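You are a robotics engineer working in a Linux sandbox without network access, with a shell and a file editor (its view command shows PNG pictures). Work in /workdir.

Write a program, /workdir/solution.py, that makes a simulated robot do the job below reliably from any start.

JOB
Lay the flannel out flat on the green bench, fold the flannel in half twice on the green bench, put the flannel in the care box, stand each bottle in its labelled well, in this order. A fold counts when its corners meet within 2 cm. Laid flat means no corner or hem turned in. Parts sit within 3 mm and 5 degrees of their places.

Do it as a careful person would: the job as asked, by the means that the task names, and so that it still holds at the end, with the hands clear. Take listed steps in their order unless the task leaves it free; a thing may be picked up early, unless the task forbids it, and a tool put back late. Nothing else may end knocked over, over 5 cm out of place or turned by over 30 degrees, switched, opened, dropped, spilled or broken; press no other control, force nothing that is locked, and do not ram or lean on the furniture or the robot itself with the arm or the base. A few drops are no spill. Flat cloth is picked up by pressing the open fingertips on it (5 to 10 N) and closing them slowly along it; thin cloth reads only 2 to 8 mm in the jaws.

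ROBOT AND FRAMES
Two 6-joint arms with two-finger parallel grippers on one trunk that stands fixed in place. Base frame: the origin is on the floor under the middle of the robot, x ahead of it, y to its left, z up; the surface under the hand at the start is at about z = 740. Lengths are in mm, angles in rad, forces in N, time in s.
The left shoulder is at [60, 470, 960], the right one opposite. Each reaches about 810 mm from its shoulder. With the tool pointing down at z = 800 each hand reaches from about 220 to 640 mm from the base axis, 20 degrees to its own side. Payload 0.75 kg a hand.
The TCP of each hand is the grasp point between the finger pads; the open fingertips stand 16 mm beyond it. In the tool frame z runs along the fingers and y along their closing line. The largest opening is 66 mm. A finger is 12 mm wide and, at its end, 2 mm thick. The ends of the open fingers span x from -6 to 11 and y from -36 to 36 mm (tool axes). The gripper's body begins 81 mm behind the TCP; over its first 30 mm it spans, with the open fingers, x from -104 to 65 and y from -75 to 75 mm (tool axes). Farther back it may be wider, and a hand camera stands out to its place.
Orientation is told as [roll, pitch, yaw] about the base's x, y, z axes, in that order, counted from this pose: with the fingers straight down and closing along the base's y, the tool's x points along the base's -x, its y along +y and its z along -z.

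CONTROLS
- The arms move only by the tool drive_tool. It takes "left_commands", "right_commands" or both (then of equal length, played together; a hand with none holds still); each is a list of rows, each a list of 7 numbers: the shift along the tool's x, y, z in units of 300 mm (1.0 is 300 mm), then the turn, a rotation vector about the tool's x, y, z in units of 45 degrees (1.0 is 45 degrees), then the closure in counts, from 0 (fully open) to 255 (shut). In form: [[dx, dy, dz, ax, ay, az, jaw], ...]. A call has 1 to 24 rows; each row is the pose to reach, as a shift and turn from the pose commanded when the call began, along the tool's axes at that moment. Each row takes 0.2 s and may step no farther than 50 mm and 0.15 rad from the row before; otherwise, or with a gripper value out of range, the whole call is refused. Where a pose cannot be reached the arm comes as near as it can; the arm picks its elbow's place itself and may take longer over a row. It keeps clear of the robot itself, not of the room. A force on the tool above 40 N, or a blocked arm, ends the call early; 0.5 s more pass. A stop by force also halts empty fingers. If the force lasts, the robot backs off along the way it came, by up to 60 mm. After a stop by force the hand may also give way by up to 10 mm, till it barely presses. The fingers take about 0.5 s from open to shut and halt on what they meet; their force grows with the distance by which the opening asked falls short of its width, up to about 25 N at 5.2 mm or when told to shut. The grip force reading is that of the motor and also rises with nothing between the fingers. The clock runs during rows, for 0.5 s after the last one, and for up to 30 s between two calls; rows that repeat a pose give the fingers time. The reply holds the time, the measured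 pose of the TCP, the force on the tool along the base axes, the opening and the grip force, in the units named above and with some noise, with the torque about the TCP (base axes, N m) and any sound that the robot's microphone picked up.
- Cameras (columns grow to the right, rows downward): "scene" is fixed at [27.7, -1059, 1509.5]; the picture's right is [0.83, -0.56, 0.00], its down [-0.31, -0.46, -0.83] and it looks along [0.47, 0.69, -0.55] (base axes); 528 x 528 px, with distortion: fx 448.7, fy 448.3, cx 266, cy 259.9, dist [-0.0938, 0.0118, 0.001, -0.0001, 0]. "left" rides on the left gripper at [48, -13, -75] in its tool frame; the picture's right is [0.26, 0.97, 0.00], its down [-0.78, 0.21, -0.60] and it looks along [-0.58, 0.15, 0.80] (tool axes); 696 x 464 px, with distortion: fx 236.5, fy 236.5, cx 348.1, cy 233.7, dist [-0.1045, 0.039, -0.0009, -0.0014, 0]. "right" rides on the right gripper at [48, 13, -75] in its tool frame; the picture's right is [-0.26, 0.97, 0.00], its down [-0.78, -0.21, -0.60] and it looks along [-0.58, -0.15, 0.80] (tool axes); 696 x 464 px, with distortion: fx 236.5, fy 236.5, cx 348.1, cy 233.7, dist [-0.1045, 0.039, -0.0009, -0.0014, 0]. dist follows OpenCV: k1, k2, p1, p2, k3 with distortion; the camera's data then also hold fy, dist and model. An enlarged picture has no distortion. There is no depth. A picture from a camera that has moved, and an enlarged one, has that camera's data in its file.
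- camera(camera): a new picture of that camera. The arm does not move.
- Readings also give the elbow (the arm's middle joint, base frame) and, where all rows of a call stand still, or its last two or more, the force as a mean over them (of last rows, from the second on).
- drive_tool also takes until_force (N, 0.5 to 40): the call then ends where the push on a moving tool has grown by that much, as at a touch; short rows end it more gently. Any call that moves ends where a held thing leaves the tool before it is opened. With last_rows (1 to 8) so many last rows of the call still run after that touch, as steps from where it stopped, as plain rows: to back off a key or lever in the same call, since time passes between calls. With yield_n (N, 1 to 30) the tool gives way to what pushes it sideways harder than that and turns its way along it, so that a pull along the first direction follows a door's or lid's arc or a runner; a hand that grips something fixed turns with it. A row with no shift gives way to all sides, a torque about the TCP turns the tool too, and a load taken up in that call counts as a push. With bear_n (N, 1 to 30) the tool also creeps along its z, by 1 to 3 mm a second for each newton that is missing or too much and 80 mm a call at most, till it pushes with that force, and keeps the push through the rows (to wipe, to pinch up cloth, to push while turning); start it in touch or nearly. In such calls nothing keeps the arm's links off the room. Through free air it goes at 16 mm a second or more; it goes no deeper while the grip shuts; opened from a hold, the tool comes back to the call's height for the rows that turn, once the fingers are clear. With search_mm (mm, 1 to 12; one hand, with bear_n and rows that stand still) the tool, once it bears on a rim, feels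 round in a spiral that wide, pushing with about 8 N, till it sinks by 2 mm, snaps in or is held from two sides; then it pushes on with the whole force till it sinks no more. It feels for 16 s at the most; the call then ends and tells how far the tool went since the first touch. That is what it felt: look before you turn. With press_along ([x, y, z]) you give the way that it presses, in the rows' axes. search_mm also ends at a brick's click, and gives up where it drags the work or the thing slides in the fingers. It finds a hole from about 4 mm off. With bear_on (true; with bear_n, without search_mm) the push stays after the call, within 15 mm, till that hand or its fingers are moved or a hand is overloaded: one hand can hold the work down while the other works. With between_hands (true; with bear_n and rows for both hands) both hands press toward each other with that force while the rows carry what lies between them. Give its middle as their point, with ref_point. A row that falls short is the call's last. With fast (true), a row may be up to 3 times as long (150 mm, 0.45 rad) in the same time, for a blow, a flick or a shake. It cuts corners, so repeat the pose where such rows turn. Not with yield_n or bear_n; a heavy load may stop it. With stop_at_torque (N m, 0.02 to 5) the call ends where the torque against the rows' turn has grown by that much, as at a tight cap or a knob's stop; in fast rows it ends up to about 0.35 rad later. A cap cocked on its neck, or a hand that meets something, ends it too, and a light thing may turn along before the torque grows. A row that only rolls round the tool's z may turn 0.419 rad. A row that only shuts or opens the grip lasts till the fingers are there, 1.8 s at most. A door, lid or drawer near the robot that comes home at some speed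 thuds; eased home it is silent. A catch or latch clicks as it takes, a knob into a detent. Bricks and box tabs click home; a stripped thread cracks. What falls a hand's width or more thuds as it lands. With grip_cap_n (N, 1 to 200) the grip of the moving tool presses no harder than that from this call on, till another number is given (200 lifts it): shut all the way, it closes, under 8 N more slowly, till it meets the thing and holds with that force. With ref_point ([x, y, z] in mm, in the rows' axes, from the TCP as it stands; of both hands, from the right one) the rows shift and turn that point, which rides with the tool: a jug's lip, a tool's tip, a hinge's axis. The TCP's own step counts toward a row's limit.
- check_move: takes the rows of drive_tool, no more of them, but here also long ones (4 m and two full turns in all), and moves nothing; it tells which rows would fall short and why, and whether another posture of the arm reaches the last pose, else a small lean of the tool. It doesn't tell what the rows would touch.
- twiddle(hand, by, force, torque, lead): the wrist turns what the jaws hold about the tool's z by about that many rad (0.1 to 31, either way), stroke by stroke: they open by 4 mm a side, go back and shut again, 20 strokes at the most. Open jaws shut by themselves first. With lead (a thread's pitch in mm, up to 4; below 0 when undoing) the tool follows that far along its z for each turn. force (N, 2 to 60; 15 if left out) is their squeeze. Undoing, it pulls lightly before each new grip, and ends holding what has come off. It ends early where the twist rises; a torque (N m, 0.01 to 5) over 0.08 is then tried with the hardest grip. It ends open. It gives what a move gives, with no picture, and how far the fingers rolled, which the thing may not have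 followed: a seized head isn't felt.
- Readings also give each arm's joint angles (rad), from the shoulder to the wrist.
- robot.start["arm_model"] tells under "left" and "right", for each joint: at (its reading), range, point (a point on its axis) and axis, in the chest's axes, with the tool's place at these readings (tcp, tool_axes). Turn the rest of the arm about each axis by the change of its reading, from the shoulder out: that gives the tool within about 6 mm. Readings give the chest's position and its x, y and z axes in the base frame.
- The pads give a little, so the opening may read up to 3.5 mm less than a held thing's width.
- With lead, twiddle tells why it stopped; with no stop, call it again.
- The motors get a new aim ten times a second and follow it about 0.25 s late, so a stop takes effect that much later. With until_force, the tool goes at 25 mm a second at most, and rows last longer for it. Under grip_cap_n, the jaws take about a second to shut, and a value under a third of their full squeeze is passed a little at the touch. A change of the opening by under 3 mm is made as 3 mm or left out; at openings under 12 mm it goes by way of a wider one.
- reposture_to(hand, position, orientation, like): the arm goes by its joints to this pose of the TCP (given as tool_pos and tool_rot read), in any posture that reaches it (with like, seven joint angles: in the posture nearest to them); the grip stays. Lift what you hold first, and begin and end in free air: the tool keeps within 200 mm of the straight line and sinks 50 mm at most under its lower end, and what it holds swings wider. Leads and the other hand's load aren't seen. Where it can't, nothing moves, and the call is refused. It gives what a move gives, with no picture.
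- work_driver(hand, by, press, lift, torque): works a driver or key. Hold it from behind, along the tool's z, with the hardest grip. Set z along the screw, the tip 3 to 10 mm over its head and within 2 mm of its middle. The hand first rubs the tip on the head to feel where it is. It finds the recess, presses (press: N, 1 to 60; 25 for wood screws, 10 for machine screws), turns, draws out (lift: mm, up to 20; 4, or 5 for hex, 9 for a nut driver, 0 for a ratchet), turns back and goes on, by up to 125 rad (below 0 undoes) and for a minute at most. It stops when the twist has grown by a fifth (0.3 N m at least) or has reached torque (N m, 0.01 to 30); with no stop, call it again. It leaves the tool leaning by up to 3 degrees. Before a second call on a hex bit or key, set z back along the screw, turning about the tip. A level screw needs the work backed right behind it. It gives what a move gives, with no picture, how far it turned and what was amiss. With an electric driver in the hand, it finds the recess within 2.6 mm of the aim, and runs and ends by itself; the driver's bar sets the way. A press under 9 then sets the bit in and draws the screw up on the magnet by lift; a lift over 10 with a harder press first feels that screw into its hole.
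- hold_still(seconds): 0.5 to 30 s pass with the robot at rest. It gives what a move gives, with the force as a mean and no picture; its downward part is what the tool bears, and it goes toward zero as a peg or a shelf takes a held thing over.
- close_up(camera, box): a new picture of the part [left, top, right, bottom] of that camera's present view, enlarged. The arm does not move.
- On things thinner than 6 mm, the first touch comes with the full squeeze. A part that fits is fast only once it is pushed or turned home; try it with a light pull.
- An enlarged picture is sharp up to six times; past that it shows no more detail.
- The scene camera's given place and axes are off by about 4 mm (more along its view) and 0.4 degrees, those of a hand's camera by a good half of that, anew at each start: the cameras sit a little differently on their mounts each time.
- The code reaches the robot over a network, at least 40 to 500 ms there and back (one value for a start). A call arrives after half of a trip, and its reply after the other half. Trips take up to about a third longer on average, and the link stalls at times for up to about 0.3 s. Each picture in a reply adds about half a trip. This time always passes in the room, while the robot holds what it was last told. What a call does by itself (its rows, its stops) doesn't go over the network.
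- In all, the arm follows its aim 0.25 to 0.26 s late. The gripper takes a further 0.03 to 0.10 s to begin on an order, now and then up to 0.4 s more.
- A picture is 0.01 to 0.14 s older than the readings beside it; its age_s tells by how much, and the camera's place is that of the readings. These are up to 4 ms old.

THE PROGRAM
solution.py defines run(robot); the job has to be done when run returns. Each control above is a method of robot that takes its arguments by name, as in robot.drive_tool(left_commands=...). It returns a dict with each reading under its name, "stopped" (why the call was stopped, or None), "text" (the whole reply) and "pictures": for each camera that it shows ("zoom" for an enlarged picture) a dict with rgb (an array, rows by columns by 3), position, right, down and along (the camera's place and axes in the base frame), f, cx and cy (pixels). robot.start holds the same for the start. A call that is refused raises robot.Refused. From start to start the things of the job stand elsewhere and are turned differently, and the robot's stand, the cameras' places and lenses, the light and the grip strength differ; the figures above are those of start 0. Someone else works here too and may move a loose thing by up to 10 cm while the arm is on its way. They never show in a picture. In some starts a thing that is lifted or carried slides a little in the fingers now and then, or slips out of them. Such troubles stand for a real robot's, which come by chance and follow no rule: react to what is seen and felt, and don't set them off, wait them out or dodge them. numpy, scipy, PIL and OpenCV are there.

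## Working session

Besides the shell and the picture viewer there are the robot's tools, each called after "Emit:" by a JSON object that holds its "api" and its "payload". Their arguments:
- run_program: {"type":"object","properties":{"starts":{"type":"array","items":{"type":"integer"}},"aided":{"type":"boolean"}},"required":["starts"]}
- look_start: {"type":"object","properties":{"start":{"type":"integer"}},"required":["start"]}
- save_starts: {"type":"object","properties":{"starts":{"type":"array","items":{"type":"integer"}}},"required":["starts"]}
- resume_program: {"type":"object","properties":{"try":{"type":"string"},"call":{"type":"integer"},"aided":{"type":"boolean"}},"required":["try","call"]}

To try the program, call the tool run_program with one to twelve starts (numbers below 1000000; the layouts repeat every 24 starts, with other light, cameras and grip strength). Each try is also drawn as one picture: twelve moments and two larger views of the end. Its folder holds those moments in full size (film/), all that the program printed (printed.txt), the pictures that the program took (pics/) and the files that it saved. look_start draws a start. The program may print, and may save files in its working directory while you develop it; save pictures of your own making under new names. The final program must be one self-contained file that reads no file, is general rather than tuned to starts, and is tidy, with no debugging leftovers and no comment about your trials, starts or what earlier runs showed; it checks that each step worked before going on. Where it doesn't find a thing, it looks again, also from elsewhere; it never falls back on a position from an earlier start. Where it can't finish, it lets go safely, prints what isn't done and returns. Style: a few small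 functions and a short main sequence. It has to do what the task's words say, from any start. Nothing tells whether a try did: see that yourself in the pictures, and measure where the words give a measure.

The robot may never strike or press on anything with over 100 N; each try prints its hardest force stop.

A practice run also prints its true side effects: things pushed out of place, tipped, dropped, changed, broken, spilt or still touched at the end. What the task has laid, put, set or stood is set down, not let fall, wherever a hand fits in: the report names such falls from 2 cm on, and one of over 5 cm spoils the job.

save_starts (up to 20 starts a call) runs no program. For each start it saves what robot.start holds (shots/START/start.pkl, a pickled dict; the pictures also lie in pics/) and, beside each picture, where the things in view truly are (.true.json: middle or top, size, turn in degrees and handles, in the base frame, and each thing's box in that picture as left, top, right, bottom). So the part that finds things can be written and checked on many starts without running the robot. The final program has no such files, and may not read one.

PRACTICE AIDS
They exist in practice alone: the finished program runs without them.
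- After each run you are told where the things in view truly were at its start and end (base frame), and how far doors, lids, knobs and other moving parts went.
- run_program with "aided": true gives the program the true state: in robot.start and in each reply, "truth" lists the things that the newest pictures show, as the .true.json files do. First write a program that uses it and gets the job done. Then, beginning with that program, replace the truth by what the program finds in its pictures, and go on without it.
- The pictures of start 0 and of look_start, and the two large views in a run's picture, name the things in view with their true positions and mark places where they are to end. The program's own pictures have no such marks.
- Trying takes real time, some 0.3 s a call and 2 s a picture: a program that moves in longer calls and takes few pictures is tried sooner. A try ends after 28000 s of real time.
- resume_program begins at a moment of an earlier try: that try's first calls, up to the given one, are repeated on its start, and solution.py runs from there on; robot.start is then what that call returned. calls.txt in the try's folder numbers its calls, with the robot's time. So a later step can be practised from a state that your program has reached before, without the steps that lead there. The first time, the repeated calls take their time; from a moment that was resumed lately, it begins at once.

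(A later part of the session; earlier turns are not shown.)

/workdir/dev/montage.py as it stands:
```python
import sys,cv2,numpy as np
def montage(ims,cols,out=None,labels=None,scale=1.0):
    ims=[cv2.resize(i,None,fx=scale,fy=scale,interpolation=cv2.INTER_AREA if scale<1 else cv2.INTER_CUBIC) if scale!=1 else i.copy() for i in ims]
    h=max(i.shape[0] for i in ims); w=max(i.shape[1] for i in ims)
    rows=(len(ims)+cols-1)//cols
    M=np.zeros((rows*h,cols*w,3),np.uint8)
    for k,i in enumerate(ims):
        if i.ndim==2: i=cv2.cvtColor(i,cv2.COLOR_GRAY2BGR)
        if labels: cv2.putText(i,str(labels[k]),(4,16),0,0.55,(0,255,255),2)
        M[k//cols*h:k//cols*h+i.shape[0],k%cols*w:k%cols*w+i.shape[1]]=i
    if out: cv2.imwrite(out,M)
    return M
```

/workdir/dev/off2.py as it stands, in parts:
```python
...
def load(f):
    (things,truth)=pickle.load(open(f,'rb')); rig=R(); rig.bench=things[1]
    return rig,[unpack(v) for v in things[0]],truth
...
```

```bash
cd /workdir && cat dev/gl.py dev/fl.py dev/f1.py
```

```text
def hview(rig,h,p,name):
    "close oblique look by a hand, cropped round p"
    t,a=reaching(h,at_height(p,0),0,.35); rig.gap[h]=OPEN
    rig.move({h:[(at_height(p,0)+95*unit(UP-a[:,2])-25*level(p-SHOULDER[h]),a)]}); v=rig.look(h); u=v.project(p).astype(int)
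    x,y=np.clip(u[0]-90,0,516),np.clip(u[1]-90,0,284); dump(v.rgb[y:y+180,x:x+180],name); say(name,told())
def stand(rig,poses,gap,low=13):
    rig.gap.update({h:gap for h in poses})
    g={h:(at_height(p,low+11*math.sin(tilt_of(a)))-2*level(p-SHOULDER[h]),a) for h,(p,a) in poses.items()}
    rig.move({h:[(t+60*UP,a),(t+8*UP,a)] for h,(t,a) in g.items()}); rig.settle(g,2,.02)
def best_axes(h,p,yaw):
    return min([o for y in (yaw,yaw+math.pi,yaw-math.pi) for o in pinch_poses(h,p,y)],key=lambda o:o[0])[2]
def corner_near(sheet, point):
    """corner and the directions of its two hems"""
    near = np.flatnonzero(norm(sheet.outline - point) < 45)
    k = near[sheet.angles(26)[near].argmin()]
    lines = []
    for sign in (1, -1):
        pts = sheet.outline[(k + sign * np.arange(6, 40)) % len(sheet.outline)]
        way = np.linalg.svd(pts - pts.mean(0))[2][0]
        lines.append((pts.mean(0), way * np.sign(way @ (pts[-1] - pts[0]))))
    (p, a), (q, b) = lines
    s = np.linalg.lstsq(np.c_[a, -b], q - p, rcond=None)[0]
    return p + s[0] * a, a, b
def rest(rig, hands, n=2, **k):
    return rig.drive({h: [(np.zeros(3), np.zeros(3), rig.gap[h])] * n for h in hands}, **k)
def take_q(rig, hand, point, along, yaw, gap, inset, side, tilt=0.0, press=6.0):
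    axes = facing(yaw, tilt)
    while not reaches(hand, at_height(point, -25), axes) and tilt < 0.9: tilt += 0.02; axes = facing(yaw, tilt)
    rig.gap[hand] = OPEN
    rig.move({hand: [(at_height(point + 20 * along, 0) + 120 * unit(UP - axes[:, 2]), axes)]})
    view = rig.look(hand); keep('aim', [view], rig.bench)
    c, a, b = corner_near(Sheet(rig, [view]), point)
    if a @ along < b @ along: a, b = b, a
    place = c + a * (side + gap / 2) + b * inset
    say('corner', c, a, b, 'truth', own()[norm(own() - c).argmin()])
    ok = pinch(rig, hand, place, axes, gap, press)
    dump(rig.look(hand), 'pinched')
    return ok, c, place, axes
def aim2(rig, points, yaws, tilt=0.0):
    axes={}
    for h in points:
        t=tilt
        while not reaches(h, at_height(points[h], -25), facing(yaws[h],t)) and t < 0.9: t += 0.02
        axes[h]=t
    t=max(axes.values()); axes={h:facing(yaws[h],t) for h in points}
    rig.gap.update({h:OPEN for h in points})
    rig.move({h: [(at_height(points[h], 0) + 120 * unit(UP - axes[h][:, 2]), axes[h])] for h in points})
    out={}
    for h in points:
        view = rig.look(h); out[h]=corner_near(Sheet(rig, [view]), points[h])
    return out, axes
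def pinch2(rig, places, axes, gap, inward, share=0.8, press=6.0):
    hands=list(places)
    tips={h:at_height(places[h], 0) - 2 * toward(bearing(places[h] - SHOULDER[h])) for h in hands}
    rig.gap.update({h:gap for h in hands})
    rig.move({h: [(tips[h] + 50 * UP, axes[h]), (tips[h] + 18 * UP, axes[h])] for h in hands})
    rig.settle({h: (tips[h] + 13 * UP, axes[h]) for h in hands})
    gaps = [gap] * 11 + [*np.linspace(gap, 0, 11)] + [0.0] * 2
    if rig.drive({h: [(inward[h]*share*(gap-g)/2, np.zeros(3), g) for g in gaps] for h in hands}, may_stop=True,
                 bear_n=press, press_along=(-UP @ rig.read(hands[0])[1]).tolist()):
        rest(rig,hands,3,may_stop=True)
    for h in hands: state(rig, h, f'pinch {gap} at {places[h][:2]}')
X=vec(1,0,0); Y=vec(0,1,0); Z0=np.zeros(3)
def opening(rig,hands,gap=30): rig.drive({h: [(Z0,Z0, g) for g in np.linspace(4, gap, 5)] for h in hands},may_stop=True)
def meet():
    c=own(); d=norm(c[:,None]-c)[np.triu_indices(4,1)]; say('corner distances',np.sort(d).round())
def pinchn(rig,poses,gap,press=6.0):
    hands=list(poses); rig.gap.update({h:gap for h in hands})
    rig.move({h: [(at_height(p,60),a),(at_height(p,22),a)] for h,(p,a) in poses.items()})
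    rig.settle({h: (at_height(p,16)-3*toward(bearing(p-SHOULDER[h])),a) for h,(p,a) in poses.items()})
    gaps = [gap] * 11 + [*np.linspace(gap, 0, 11)] + [0.0] * 2
    if rig.drive({h: [(Z0,Z0,g) for g in gaps] for h in hands}, may_stop=True, bear_n=press, press_along=(-UP @ rig.read(hands[0])[1]).tolist()): rest(rig,hands,3,may_stop=True)
    for h in hands: state(rig,h,f'pinch {gap} at {poses[h][0][:2]}')
def strip(sheet):
    (cx,cy),(w,hh),ang=cv2.minAreaRect(sheet.outline[:,:2].astype(np.float32)); say('rect',round(cx),round(cy),round(w),round(hh),round(ang))
    return vec(cx,cy,TOP),toward(math.radians(ang)+(0 if w>hh else math.pi/2))
def rolled(way,lean):
    "closing along way; the fingers trail against it by lean"
    a=facing(bearing(way)+math.pi/2); return turn(np.cross(UP,way)*lean)@a
def down(rig,h): return (-UP @ rig.read(h)[1]).tolist()
def bear(rig,h,rows,n): return rig.drive({h:rows},may_stop=True,bear_n=n,press_along=down(rig,h))
def fit_tilt(h,p,yaw,t=0.0):
    while not reaches(h,at_height(p,-25),facing(yaw,t)) and t<.9: t+=.02
    return facing(yaw,t)
def spread(rig,hands,gap,n=3,outward=None):
    gaps=[0.0]*6+[*np.linspace(3,gap,10)]+[gap]
    rig.drive({h:[(Z0 if outward is None else outward[h]*g/2,Z0,g) for g in gaps] for h in hands},may_stop=True,bear_n=n,press_along=down(rig,hands[0]))
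def rows_to(rig,stations,**k):
    "one row per station"
    sh={}
    for h in stations[0]:
        tcp,a=rig.read(h); sh[h]=[]
        for s in stations:
            g=rig.as_read(h,*s[h]); sh[h].append((g[0]-tcp,turn_between(a,g[1]),rig.gap[h]))
    return rig.drive(sh,**k)
def dab(rig,h,p,ax,n=4):
    rig.gap[h]=0; rig.move({h:[(at_height(p,32),ax)]}); rig.settle({h:(at_height(p,22)-2*toward(bearing(p-SHOULDER[h])),ax)})
    bear(rig,h,[(Z0,Z0,0)]*12,n); t=rig.tip(h); rig.move({h:[(at_height(t,45),ax)]}); return t
def leaned(hand, tip, axes, R=560):
    about = np.cross(unit((tip - SHOULDER[hand]) * [1, 1, 0]), UP)
    for lean in np.arange(0, 1.3, 0.02):
        a=turn(about * lean) @ axes
        if norm(tip-215.7*a[:,2]-SHOULDER[hand])<=R: break
    return tip, a
def resid(rig,goals,tag): say(tag,[(h[0],(rig.tip(h)-g[0]).round(1).tolist(),round(float(np.degrees(norm(turn_between(g[1],rig.pose(h)[1])))),1),rig.reading[h+'_ft_force'],rig.reading[h+'_finger_gap']) for h,g in goals.items()])
def pinchs(rig,poses,gap,press=6.0):
    hands=list(poses); rig.gap.update({h:gap for h in hands})
    rig.move({h: [(at_height(p,60),a),(at_height(p,22),a)] for h,(p,a) in poses.items()})
    g={h: (at_height(p,16)-2*toward(bearing(p-SHOULDER[h])),a) for h,(p,a) in poses.items()}
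    rig.settle(g); resid(rig,poses,'above')
    for h in hands: bear(rig,h,[(Z0,Z0,gap)]*10,press); resid(rig,poses,'touch '+h)
    gaps = [gap] * 3 + [*np.linspace(gap, 0, 11)] + [0.0] * 2
    if rig.drive({h: [(Z0,Z0,g) for g in gaps] for h in hands}, may_stop=True, bear_n=press, press_along=unit(np.sum([down(rig,h) for h in hands],0)).tolist()): rest(rig,hands,3,may_stop=True)
    resid(rig,poses,'shut')
def pinchm(rig,poses,gap,press=6.0):
    hands=list(poses); rig.gap.update({h:gap for h in hands})
    low={h:11+11*math.sin(tilt_of(a)) for h,(p,a) in poses.items()}
    rig.move({h: [(at_height(p,60),a),(at_height(p,low[h]+10),a)] for h,(p,a) in poses.items()})
    rig.settle({h: (at_height(p,low[h]),a) for h,(p,a) in poses.items()}); resid(rig,poses,'above')
    gaps = [gap] * 9 + [*np.linspace(gap, 0, 13)] + [0.0] * 2
    if rig.drive({h: [(Z0,Z0,g) for g in gaps] for h in hands}, may_stop=True, bear_n=press, press_along=unit(np.sum([down(rig,h) for h in hands],0)).tolist()): rest(rig,hands,3,may_stop=True)
    resid(rig,poses,'shut')
def hem_grip(rig,h,p,inward,gap,outside=4,press=6.0,share=1.0,tilt=0.0,roll=0.0):
    "outer finger on the bench; the inner finger stays put"
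    yaw=bearing(inward)+math.pi/2
    if toward(yaw)@(p-SHOULDER[h])<0: yaw+=math.pi
    ax=turn(np.cross(inward,UP)*roll)@facing(yaw,tilt); c=at_height(p+inward*(gap/2-outside),0); rig.gap[h]=gap
    low=12+11*math.sin(tilt)
    rig.move({h:[(at_height(c,90),ax),(at_height(c,low+10),ax)]}); rig.settle({h:(at_height(c,low),ax)}); resid(rig,{h:(c,ax)},'above')
    gaps=[gap]*8+[*np.linspace(gap,0,14)]+[0.0]*2
    if bear(rig,h,[(inward*share*(gap-g)/2,Z0,g) for g in gaps],press): rest(rig,[h],3,may_stop=True)
    resid(rig,{h:(c,ax)},'shut'); return ax
def quad(sheet):
    "corners near-right, far-right, far-left, near-left"
    corners=np.c_[cv2.boxPoints(cv2.minAreaRect(sheet.outline[:,:2].astype(np.float32))),[TOP]*4].astype(float)
    mid=corners.mean(0); corners=np.array(sorted(corners,key=lambda c:bearing(c-mid)))
    for window in (25,12,8):
        lines=[]
        for a,b in zip(corners,np.roll(corners,-1,0)):
            way=unit(b-a); s=(sheet.outline-a)@way/norm(b-a); off=(sheet.outline-a)@np.cross(UP,way)
            pts=sheet.outline[(s>.08)&(s<.92)&(np.abs(off)<window),:2]
            if len(pts)<10: pts=np.array([a,b])[:,:2]
            lines.append(cv2.fitLine(pts.astype(np.float32),cv2.DIST_HUBER,0,.01,.01).ravel())
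        corners=np.array([at_height(p[2:]+p[:2]*np.linalg.solve(np.c_[p[:2],-q[:2]],q[2:]-p[2:])[0],0) for p,q in zip(lines[-1:]+lines,lines)])
    return corners
def fold1(rig,c,y0,gap=44,inset=14,taut=3):
    mids={'left':(c[2]+c[3])/2,'right':(c[0]+c[1])/2}
    across=unit((mids['left']-mids['right'])*[1,1,0])
    places={h:mids[h]-SIDE[h]*across*inset for h in HANDS}
    axes={h:facing(bearing(-SIDE[h]*across),0.35) for h in HANDS}
    rig.move({h:[(at_height(places[h],130)+SIDE[h]*50*Y,axes[h])] for h in HANDS})
    pinchm(rig,{h:(places[h],axes[h]) for h in HANDS},gap); snap(rig,'held1',None,200)
    half=(norm(places['left']-places['right'])+taut)/2; mid=(rig.tip('left')+rig.tip('right'))/2
    def at(x,z,lean=0,y=y0,way=Y): return {h:leaned(h,at_height(vec(x,y,0)+SIDE[h]*half*way,z),turn(-Y*lean)@facing(bearing(-SIDE[h]*way),.35)) for h in HANDS}
    L=159-gap/2; lean=.3
    carry(rig,[at(mid[0],40,0,mid[1],across),at(mid[0],L+50,0,mid[1],across),at(540,L+45,lean)],22); rig.settle(at(540,L+20,lean),2,.1); snap(rig,'hang1',vec(540,y0,820),200)
    rows_to(rig,[at(470,L+6,lean),at(385,L-45,lean),at(370,L-60,lean),at(370,L-60,lean)],fast=True)
    carry(rig,[at(322,14,0)],18)
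    opening(rig,HANDS); rise(rig,HANDS)
def sideways(way,lean,hand):
    "closing in the upright plane through way; fingers lean toward way"
    yaw=bearing(way)+math.pi/2
    if toward(yaw)[0]<0: yaw+=math.pi
    return turn(np.cross(way,UP)*lean)@facing(yaw)
def fold1k(rig,c,y0,gap=44,inset=14,taut=3,tilt=.5):
    "fold 1, keeping hold"
    mids={'left':(c[2]+c[3])/2,'right':(c[0]+c[1])/2}
    across=unit((mids['left']-mids['right'])*[1,1,0])
    places={h:mids[h]-SIDE[h]*across*inset for h in HANDS}
    axes={h:facing(bearing(-SIDE[h]*across),tilt) for h in HANDS}
    rig.move({h:[(at_height(places[h],130)+SIDE[h]*50*Y,axes[h])] for h in HANDS})
    pinchm(rig,{h:(places[h],axes[h]) for h in HANDS},gap); snap(rig,'held1',None,200)
    half=(norm(places['left']-places['right'])+taut)/2; mid=(rig.tip('left')+rig.tip('right'))/2
    def at(x,z,lean=0,y=y0,way=Y): return {h:leaned(h,at_height(vec(x,y,0)+SIDE[h]*half*way,z),turn(-Y*lean)@facing(bearing(-SIDE[h]*way),tilt)) for h in HANDS}
    L=159-gap/2; lean=.3
    carry(rig,[at(mid[0],40,0,mid[1],across),at(mid[0],L+50,0,mid[1],across),at(540,L+45,lean)],22); rig.settle(at(540,L+20,lean),2,.1); snap(rig,'hang1',vec(540,y0,820),200)
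    rows_to(rig,[at(470,L+6,lean),at(385,L-45,lean),at(370,L-60,lean),at(370,L-60,lean)],fast=True)
    carry(rig,[at(325,22,0)],18)
def gaps(rig): return [rig.reading[h+'_finger_gap'] for h in HANDS]
def hemax(s,lean,b=.4): return turn(Y*s)@turn(X*lean)@facing(0,b)
def shut(rig,h,gap,n=8): rig.drive({h:[(Z0,Z0,g) for g in np.linspace(gap,0,n)]+[(Z0,Z0,0)]*2},may_stop=True)
def run(robot):
    rig=setup(robot)
    try: flatten(rig); say('FLAT')
    except Trouble: survey(rig,vec(460,lane(rig),TOP))
    park(rig); snap(rig,'end')
```

```bash
cd /workdir && for e in e25 e26 e28 e29 e31 e32; do echo "#### $e"; cat dev/$e.py; done; ls -t dev | head -5
```

```text
#### e25
def run(robot):
    rig=begin(robot); cal_load(rig,CAL)
    c=quad(survey(rig,vec(500,60,740))); say(c[:,:2].tolist())
    fold1k(rig,c,40); snap(rig,'fold1',None,200); meet()
    opening(rig,['right'],36); rise(rig,['right'],90); snap(rig,'one',None,200); meet()
    t=rig.tip('left'); say('left tip',t)
    l=(at_height(t+vec(8,-4,0),55),facing(-math.pi/2,.7)); rig.move({'left':[l]},12); rig.settle({'left':l}); snap(rig,'raised',at_height(t,30),130); meet()
    r=(at_height(t+vec(6,-70,0),40),facing(math.pi/2,.7)); rig.gap['right']=50
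    rig.move({'right':[(r[0]+vec(0,-50,65),r[1])]}); dump(rig.look('right'),'cam')
    rig.move({'right':[r]},15); rig.settle({'right':r}); dump(rig.look('right'),'cam'); snap(rig,'astride',at_height(t,30),130)
    rig.drive({'right':[(Z0,Z0,g) for g in np.linspace(50,0,8)]+[(Z0,Z0,0)]*2},may_stop=True); say(gaps(rig)); dump(rig.look('right'),'cam'); snap(rig,'taken',at_height(t,30),130); meet()
    opening(rig,['left'],36); rig.move({'left':[(l[0]+vec(0,60,50),l[1])]},20)
    L=sideways(-Y,.95,'left'); rig.gap['left']=50
    rig.move({'left':[(at_height(t+vec(50,90,0),70),L)]}); snap(rig,'ready',at_height(t,30),130); dump(rig.look('left'),'lcam'); meet()
    rig.move({'right':[(r[0]+vec(0,0,35),turn(-Y*.4)@r[1])]},12); snap(rig,'up',at_height(t,30),130); dump(rig.look('left'),'lcam'); meet()
#### e26
def run(robot):
    rig=begin(robot); cal_load(rig,CAL); t=vec(324,184.5,765); rig.gap['right']=0; rig.gap['left']=66
    r,ra=rig.pose('right'); say('r',r)
    rig.move({'right':[(at_height(r+vec(5,-5,0),75),ra)]},12)
    g=(at_height(t+vec(16,-16,0),36),hemax(.7,-1.1))
    rig.move({'left':[(g[0]+vec(0,80,15),g[1])]}); snap(rig,'up',at_height(t,30),130); dump(rig.look('left'),'lcam'); meet()
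    rig.move({'left':[(g[0]+vec(0,50,0),g[1]),g]},15); rig.settle({'left':g}); dump(rig.look('left'),'lcam'); snap(rig,'astride',at_height(t,30),130)
    shut(rig,'left',66); say(gaps(rig)); dump(rig.look('left'),'lcam'); snap(rig,'taken',at_height(t,30),130); meet()
    rig.move({'right':[(at_height(r+vec(0,0,0),35),ra)],'left':[(at_height(t+vec(55,-5,0),42),hemax(0,-.9))]},12); snap(rig,'flat',at_height(t,30),130); meet()
    opening(rig,['right'],36); rig.move({'right':[(at_height(r+vec(0,-40,0),100),ra),watching('right',vec(390,100,740))]}); snap(rig,'alone',None,200); meet()
    rig.move({'left':[(at_height(vec(388,340,0),32),hemax(0,-.9))]},20,ease=5); snap(rig,'dragged',None,200); dump(rig.look('left'),'lcam'); dump(rig.look('right'),'rcam'); meet(); state(rig,'left','held')
#### e28
def run(robot):
    rig=begin(robot); cal_load(rig,CAL); h='left'; rig.gap['right']=0; rig.gap[h]=66; B=.3
    r,ra=rig.pose('right'); p,a=rig.pose(h)
    def low(p,a): return a[:,1]*np.sign(a[2,1])
    say('lower tip',p-33*low(p,a))
    def by_lower(x,y,z,a,gap=66): return at_height(vec(x,y,0),z)+gap/2*low(0,a),a
    rig.move({h:[by_lower(345,180,8,hemax(.3,-1.0,B)),by_lower(380,182,7,hemax(0,-.95,B)),by_lower(412,182,7,hemax(0,-.95,B))],
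              'right':[(at_height(r,z),ra) for z in (62,48,36)]},10)
    g=by_lower(412,182,6,hemax(0,-.95,B)); rig.settle({h:g}); dump(rig.look(h),'lcam'); snap(rig,'slid',vec(390,190,760),130); meet()
    n=low(*g); gs=list(np.linspace(66,0,12))+[0,0]
    rig.drive({h:[(-n*(66-x)*.3,Z0,x) for x in gs]},may_stop=True); say(gaps(rig)); dump(rig.look(h),'lcam'); snap(rig,'taken',vec(390,190,760),130); meet(); state(rig,h,'held')
    opening(rig,['right'],36); rig.move({'right':[(at_height(r+vec(0,-40,0),100),ra),watching('right',vec(390,100,740))]})
    t=rig.tip(h)
    rig.move({h:[(at_height(vec(t[0]+8,340,0),32),hemax(0,-.9,B))]},20,ease=5); snap(rig,'dragged',None,200); meet(); state(rig,'left','held')
    t=rig.tip(h); c=own(); far=c[2]; near=(c[0]+c[1])/2; dx=far[0]-near[0]; y=far[1]+(near[1]-t[1])+5
    def at(f,y,z,l): return leaned(h,at_height(vec(t[0]+dx*f,y,0),z),hemax(0,l,B))
    rig.move({h:[at(.1,315,85,-.5),at(.45,225,128,-.1)]},20,ease=5); snap(rig,'top',None,170)
    rig.move({h:[at(.75,160,105,.25),at(1,y+5,48,.5)]},18,ease=5); snap(rig,'near',None,130); meet()
    rig.settle({h:at(1,y,26,.5)},2,.1); snap(rig,'end',None,130); meet(); state(rig,h,'end')
    opening(rig,[h],26); snap(rig,'open',None,130); meet()
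    rig.move({h:[at(1,y-45,45,.5),at(1,y-50,120,.4)]},12); park(rig); snap(rig,'fold2',None,130); meet()
#### e29
def run(robot):
    rig=begin(robot); cal_load(rig,CAL); h='left'; rig.gap[h]=0; t=rig.tip(h); B=.3
    def at(y,z,l): return leaned(h,at_height(vec(t[0]-12*(339-y)/260,y,0),z),hemax(0,l,B))
    rig.move({h:[at(325,58,-.4),at(292,72,.15)]},14,ease=3); snap(rig,'top',None,170)
    rig.move({h:[at(250,68,.45),at(215,66,.5)]},14,ease=3); snap(rig,'over',None,150); meet()
    rig.move({h:[at(150,66,.5)]},14,ease=3); snap(rig,'near',None,130); meet()
    rig.move({h:[at(85,45,.5)]},14,ease=3)
    rig.settle({h:at(80,24,.5)},2,.1); snap(rig,'end',None,130); meet(); state(rig,h,'end')
    opening(rig,[h],26); snap(rig,'open',None,130); meet()
    rig.move({h:[at(45,45,.45),at(45,120,.4)]},12); park(rig); snap(rig,'fold2',None,130); meet()
#### e31
def run(robot):
    rig=begin(robot); cal_load(rig,CAL); B=.3
    c=quad(survey(rig,vec(380,120,740))); say(c[:,:2].tolist()); meet()
    m=c.mean(0); h='left'; rig.gap[h]=66
    y0=-.75+math.pi/2
    A=facing(y0); rig.move({h:[(at_height(m,120),A),(at_height(m,30),A)]}); rig.settle({h:(at_height(m,20),A)})
    bear(rig,h,[(Z0,Z0,66)]*10,4); state(rig,h,'press'); snap(rig,'pressed',None,130); meet()
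    t=rig.tip(h)
    for half in range(2):
        st=[{h:(at_height(t+X*40*f,t[2]-TOP),facing(y0-math.pi*f))} for f in (half+np.arange(1,17)/16)/2]
        rows_to(rig,st,may_stop=True,bear_n=4,press_along=down(rig,h)); state(rig,h,'turned'); snap(rig,'turned',None,130); meet()
    say(rig.reading['left_joint angles'])
    rig.move({h:[(at_height(rig.tip(h),100),rig.pose(h)[1])]}); snap(rig,'free',None,130); meet()
    c=quad(survey(rig,vec(420,120,740))); say(c[:,:2].tolist()); meet()
#### e32
def run(robot):
    rig=begin(robot); cal_load(rig,CAL); B=.0
    c=quad(survey(rig,vec(420,120,740))); say(c[:,:2].tolist()); meet()
    k=(c[0]+c[1])/2; inw=np.cross(UP,unit(c[1]-c[0])); psi=bearing(inw)-math.pi/2
    def ax(psi,lean): return turn(UP*psi)@hemax(0,lean,B)
    A=ax(psi,.95); n=A[:,1]*np.sign(A[2,1]); G=50
    def by_lower(i,z): return at_height(k+i*inw,z)+G/2*n,A
    L=facing(bearing(-inw),.4); p=k+80*inw; rig.gap['right']=G; rig.gap['left']=66
    rig.move({'left':[(at_height(p,120),L),(at_height(p,30),L)],'right':[by_lower(-60,120),by_lower(-25,25)]})
    rig.settle({'left':(at_height(p,22),L),'right':by_lower(-20,8)})
    bear(rig,'left',[(Z0,Z0,66)]*10,4); state(rig,'left','press')
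    h='right'; dump(rig.look(h),'rcam'); snap(rig,'pressed',None,130); meet()
    bear(rig,h,[(Z0,Z0,G)]*8,2); say('lower',rig.tip(h)-G/2*n,rig.reading['right_ft_force'])
    bear(rig,h,[(inw*d,Z0,G) for d in np.linspace(3,42,12)],2); say('lower',rig.tip(h)-G/2*n,rig.reading['right_ft_force']); dump(rig.look(h),'rcam'); snap(rig,'under',None,130); meet()
    gs=list(np.linspace(G,0,12))+[0,0]
    rig.drive({h:[(-n*(G-x)*.3,Z0,x) for x in gs]},may_stop=True); say(gaps(rig)); dump(rig.look(h),'rcam'); snap(rig,'shut',None,130); meet(); state(rig,h,'shut')
    rig.move({'left':[(at_height(p+40*Y,120),L),watching('left',vec(380,0,740))]})
    t=rig.tip(h); box=rig.box
    def at(y,z,lean): return leaned(h,on_box(box,vec(0,y,z)),ax(box[2],lean))
    rig.move({h:[(at_height(t-30*inw,35),A),at(250,40,.95),at(150,62,.95)]},25,ease=5); snap(rig,'before',on_box(box,vec(0,160,30)),170); meet()
    rig.move({h:[at(70,62,.95),at(10,55,.9)]},15,ease=5); snap(rig,'over',on_box(box,vec(0,60,30)),170); meet()
    rig.move({h:[at(-35,45,.85),at(-58,24,.8)]},12,ease=5); snap(rig,'down',on_box(box,vec(0,0,20)),150); meet()
    opening(rig,[h],28); rig.move({h:[at(-95,58,.8),at(-105,130,.4)]},12); park(rig); snap(rig,'boxed',on_box(box,vec(0,0,20)),150); meet(); say(box)
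m0.png
x.py
g1.py
gl.py
parts
```

```bash
cd /workdir && cat dev/g1.py; cat dev/parts; cat shots/0/pics/*scene*.true.json | head -c 3500; echo; cat dev/mb.py dev/mv.py dev/off2.py
```

```text
def run(robot):
    rig=begin(robot); cal_load(rig,CAL); park(rig,['right']); snap(rig,'start',None,230)
    c=own(); L=c[np.argmax(c@vec(1,1,0))]; R=c[np.argmax(c@vec(1,-1,0))]
    h='left'; hview(rig,h,L,'L0')
    p=L+vec(-10,-14,0); A=best_axes(h,p,0)
    stand(rig,{h:(p,A)},0,24); rig.bear({h:[(Z0,Z0,g) for g in [0]*12+[*np.linspace(4,66,12)]]},4); state(rig,h,'spread'); say(told()); rise(rig,[h],70); hview(rig,h,L,'L1')
    m=c.mean(0)+vec(60,40,0); stand(rig,{h:(m,best_axes(h,m,0))},66); rig.bear({h:[(Z0,Z0,66)]*8},5)
    h='right'; hview(rig,h,R,'R0')
    p=R+vec(-12,60,0); A=best_axes(h,p,.6); stand(rig,{h:(p,A)},0)
    rig.bear({h:[(Z0,Z0,0)]*6+[(-Y*d,Z0,0) for d in np.linspace(6,105,18)]},2.5); state(rig,h,'wiped'); say(told()); rise(rig,[h],70); hview(rig,h,R,'R1')
    park(rig); snap(rig,'end',None,230)
cloth
{"time_s": 0.0, "things": [{"name": "flannel", "centre": [448.0, 121.0, 763.0], "corners": [[379.0, 126.0, 771.0], [465.0, 24.0, 741.0], [507.0, 115.0, 744.0], [423.0, 225.0, 741.0]], "top_z": 820.0, "own_corners": [[504.0, 111.0, 741.0], [465.0, 24.0, 741.0], [409.0, 71.0, 741.0], [458.0, 191.0, 766.0]], "lies_open": 0.17, "box": [143, 221, 193, 261]}, {"name": "green bench", "top": [498.0, -180.0, 740.0], "size": [1080.0, 580.0], "yaw": -90.0}, {"name": "care box", "top": [368.0, -444.0, 744.0], "size": [208.0, 206.0], "yaw": -90.0}, {"name": "polish bottle", "centre": [713.0, -410.0, 791.0], "size": [36.0, 36.0, 102.0], "yaw": 87.0, "tilt": 0, "foot_top_z": [740.0, 842.0], "box": [335, 274, 352, 312]}, {"name": "oil bottle", "centre": [665.0, -357.0, 785.0], "size":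 [28.0, 28.0, 90.0], "yaw": 58.0, "tilt": 0, "foot_top_z": [740.0, 830.0], "box": [311, 274, 323, 307]}, {"name": "care box", "centre": [368.0, -470.0, 756.0], "size": [270.0, 216.0, 32.0], "yaw": -90.0, "tilt": 0, "foot_top_z": [740.0, 772.0], "box": [172, 316, 321, 445]}]}
# montage of a batch: mb.py 044 name lastN cols scale [starts]
import sys,glob,cv2,os,re,numpy as np
sys.path.insert(0,'/workdir/dev')
from montage import montage
b,name,n,cols,sc=sys.argv[1],sys.argv[2],int(sys.argv[3]),int(sys.argv[4]),float(sys.argv[5])
ds=sorted(glob.glob(f'/workdir/runs/{b}_*'),key=lambda d:int(d.split('start')[1]))
if len(sys.argv)>6: ds=[d for d in ds if d.split('start')[1] in sys.argv[6].split(',')]
ims=[];labs=[]
for d in ds:
    f=[x for x in sorted(glob.glob(d+'/v*.jpg')) if re.search('_('+name+').jpg',x)]
    f=f[-n:] if n>0 else f[:-n]
    for x in f:
        i=cv2.imread(x); ims.append(cv2.resize(i,None,fx=500/max(i.shape[:2]),fy=500/max(i.shape[:2]),interpolation=cv2.INTER_AREA)); labs.append(d.split('start')[1]+' '+os.path.basename(x)[1:-4])
    for _ in range(abs(n)-len(f) if abs(n)<=cols else 0): ims.append(np.zeros((500,500,3),np.uint8)); labs.append('')
montage(ims,cols,'/workdir/dev/m0.png',labs,sc); print(len(ims))
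import sys,glob,cv2,os
sys.path.insert(0,'/workdir/dev')
from montage import montage
pat=sys.argv[1]; cols=int(sys.argv[2]) if len(sys.argv)>2 else 4; sc=float(sys.argv[3]) if len(sys.argv)>3 else .75
f=sorted(glob.glob(pat))
if len(sys.argv)>4: f=eval('f['+sys.argv[4]+']')
ims=[cv2.imread(x) for x in f]
ims=[cv2.resize(i,None,fx=528/max(i.shape[:2]),fy=528/max(i.shape[:2]),interpolation=cv2.INTER_AREA) for i in ims]
montage(ims,cols,'/workdir/dev/m0.png',[(x.split('/')[-2].split('start')[-1]+' ' if '*' in pat.split('/')[1] else '')+os.path.basename(x)[:-4] for x in f],sc); print(len(f))
import glob,pickle,sys
exec(open('/workdir/src/core.py').read())
np.set_printoptions(precision=2,suppress=True,linewidth=200)
def unpack(d):
    v=View.__new__(View); v.__dict__.update(d); v.rgb=v.rgb.astype(np.float32); return v
class R: pass
def load(f):
    (things,truth)=pickle.load(open(f,'rb')); rig=R(); rig.bench=things[1]
    return rig,[unpack(v) for v in things[0]],truth
sys.path.insert(0,'/workdir/dev')
from montage import montage
def keep(*a): pass
```

```bash
cd /workdir && python3 dev/mb.py 044 survey 7 7 0.5 0 1 3 4 5 6 2>&1 | tail -2; ls runs | tail -16
```

```text
7
041_start2
042_start2
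043_start2
044_start0
044_start1
044_start10
044_start11
044_start12
044_start2
044_start3
044_start4
044_start5
044_start6
044_start8
044_start9
045_start10
```

```bash
cd /workdir && python3 dev/mb.py 044 survey 7 7 0.5 1,3,4,5,6,8 2>&1 | tail -2
```

```text
42
```

View /workdir/dev/m0.png

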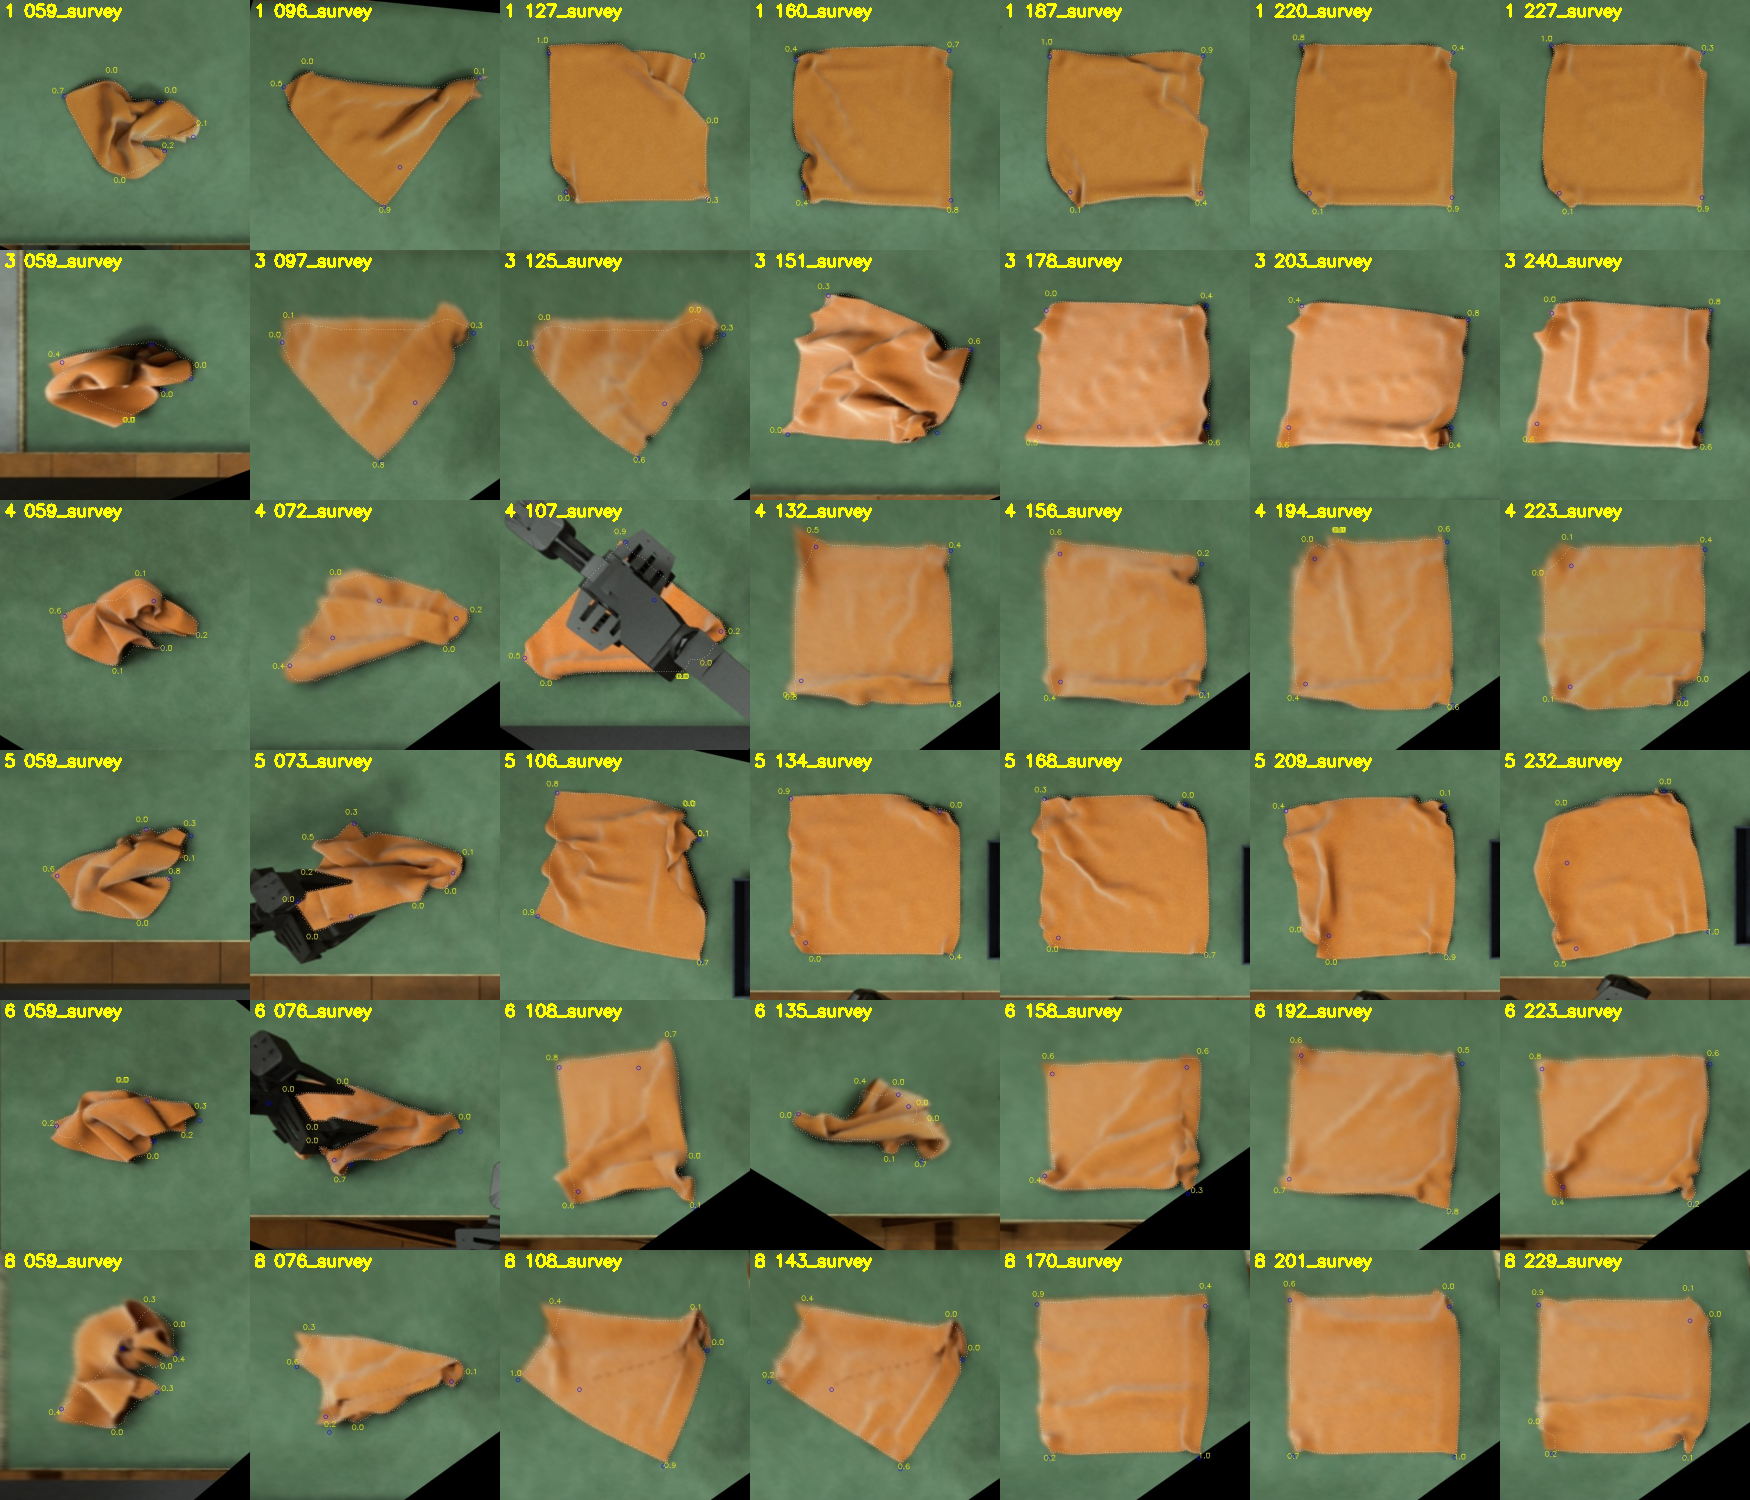

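```bash
cd /workdir && python3 - <<'E'
import json,glob
for s in range(24):
    T={}
    for f in glob.glob(f'shots/{s}/pics/*.true.json'):
        for t in json.load(open(f))['things']: T.setdefault(t['name'],{}).update(t)
    g=lambda n,k:[int(v) for v in T[n][k][:2]] if n in T and k in T[n] else None
    print(s,'bench',g('green bench','top'),'box',g('care box','top'),'cloth',g('flannel','centre'),'pol',g('polish bottle','centre'),'oil',g('oil bottle','centre'))
E
```

```text
0 bench [498, -180] box [368, -444] cloth [448, 121] pol [713, -410] oil [665, -357]
1 bench [498, -80] box [368, -344] cloth [422, 139] pol [543, -327] oil [656, -238]
2 bench [498, -130] box [368, -394] cloth [394, 102] pol [616, -368] oil [696, -484]
3 bench [498, -180] box [368, -444] cloth [356, 153] pol [718, -466] oil [625, -499]
4 bench [498, -80] box [368, -344] cloth [460, 199] pol [630, -526] oil [573, -292]
5 bench [548, -30] box [418, -294] cloth [389, 224] pol [599, -290] oil [685, -476]
6 bench [548, -130] box [418, -394] cloth [501, 163] pol [671, -431] oil [664, -347]
7 bench [548, 20] box [418, -244] cloth [424, 238] pol [605, -277] oil [603, -184]
8 bench [498, -80] box [368, -344] cloth [387, 231] pol [633, -211] oil [541, -353]
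9 bench [598, 20] box [468, -244] cloth [495, 362] pol [709, -231] oil [734, -336]
10 bench [598, -80] box [468, -344] cloth [456, 218] pol [757, -342] oil [651, -315]
11 bench [548, -30] box [418, -294] cloth [526, 308] pol [657, -338] oil [662, -428]
12 bench [498, -80] box [368, -344] cloth [478, 189] pol [622, -233] oil [704, -268]
13 bench [498, -80] box [368, -344] cloth [464, 234] pol [613, -206] oil [668, -443]
14 bench [548, 20] box [418, -244] cloth [449, 288] pol [581, -433] oil [648, -292]
15 bench [498, 20] box [368, -244] cloth [359, 308] pol [571, -374] oil [582, -58]
16 bench [498, 20] box [368, -244] cloth [432, 366] pol [532, -155] oil [616, -323]
17 bench [498, -80] box [368, -344] cloth [385, 196] pol [663, -259] oil [545, -346]
18 bench [598, 20] box [468, -244] cloth [461, 294] pol [680, -195] oil [502, -76]
19 bench [548, -30] box [418, -294] cloth [453, 261] pol [687, -327] oil [577, -341]
20 bench [498, -80] box [368, -344] cloth [374, 155] pol [747, -301] oil [559, -325]
21 bench [548, -30] box [418, -294] cloth [438, 212] pol [650, -289] oil [662, -366]
22 bench [498, 20] box [368, -244] cloth [372, 298] pol [594, -344] oil [500, -66]
23 bench [498, -80] box [368, -344] cloth [481, 212] pol [528, -308] oil [637, -235]
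```

```bash
cd /workdir && grep -l "spread(rig" dev/e*.py; grep -n "spread(rig" dev/e*.py | cut -c1-260; cat runs/045_start10/log.txt | cut -c1-250; python3 dev/mv.py "runs/045_start10/v*.jpg" 4 0.6
```

```text
dev/e12.py
dev/e13.py
dev/e15.py
dev/e12.py:15:    rig.settle({h:(at_height(p,8),ax)}); spread(rig,[h],44); state(rig,h,'spread'); rise(rig,[h]); snap(rig,'t2c',p,110); park(rig,[h])
dev/e12.py:21:    rig.gap[h]=0; rig.move({h:[(at_height(p,20),ax)]}); rig.settle({h:(at_height(p,10),ax)}); spread(rig,[h],30); rise(rig,[h]); snap(rig,'t3d',p,110)
dev/e13.py:11:    spread(rig,[h],56); rise(rig,[h]); park(rig); snap(rig,'done',box,150); meet()
dev/e15.py:11:        rig.move({h:[(at_height(p,14),ax)]},20); spread(rig,[h],gap,5); rise(rig,[h],100)
[3 t=226 r=3] start [[639, -85, 741], [647, 171, 741], [347, 207, 741], [326, -85, 742]] open 0.95 top 758.0 [256, 293, 302, 313, 411, 413]
[5 t=229 r=5] L0 [[639, -85, 741], [647, 171, 741], [347, 207, 741], [326, -85, 742]] open 0.95 top 758.0
[12 t=241 r=17] spread left tip [644.5 146.4 746.3] tilt 34 gap 66.0 F [-14.9, 9.5, 8.7]
[12 t=241 r=17] [[639, -87, 741], [650, 192, 742], [346, 207, 741], [326, -85, 742]] open 0.97 top 752.0
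[15 t=244 r=20] L1 [[639, -87, 741], [647, 192, 742], [346, 207, 741], [326, -85, 742]] open 0.97 top 753.0
[24 t=257 r=32] R0 [[639, -90, 741], [649, 191, 742], [346, 207, 741], [326, -85, 742]] open 0.97 top 753.0
4
```

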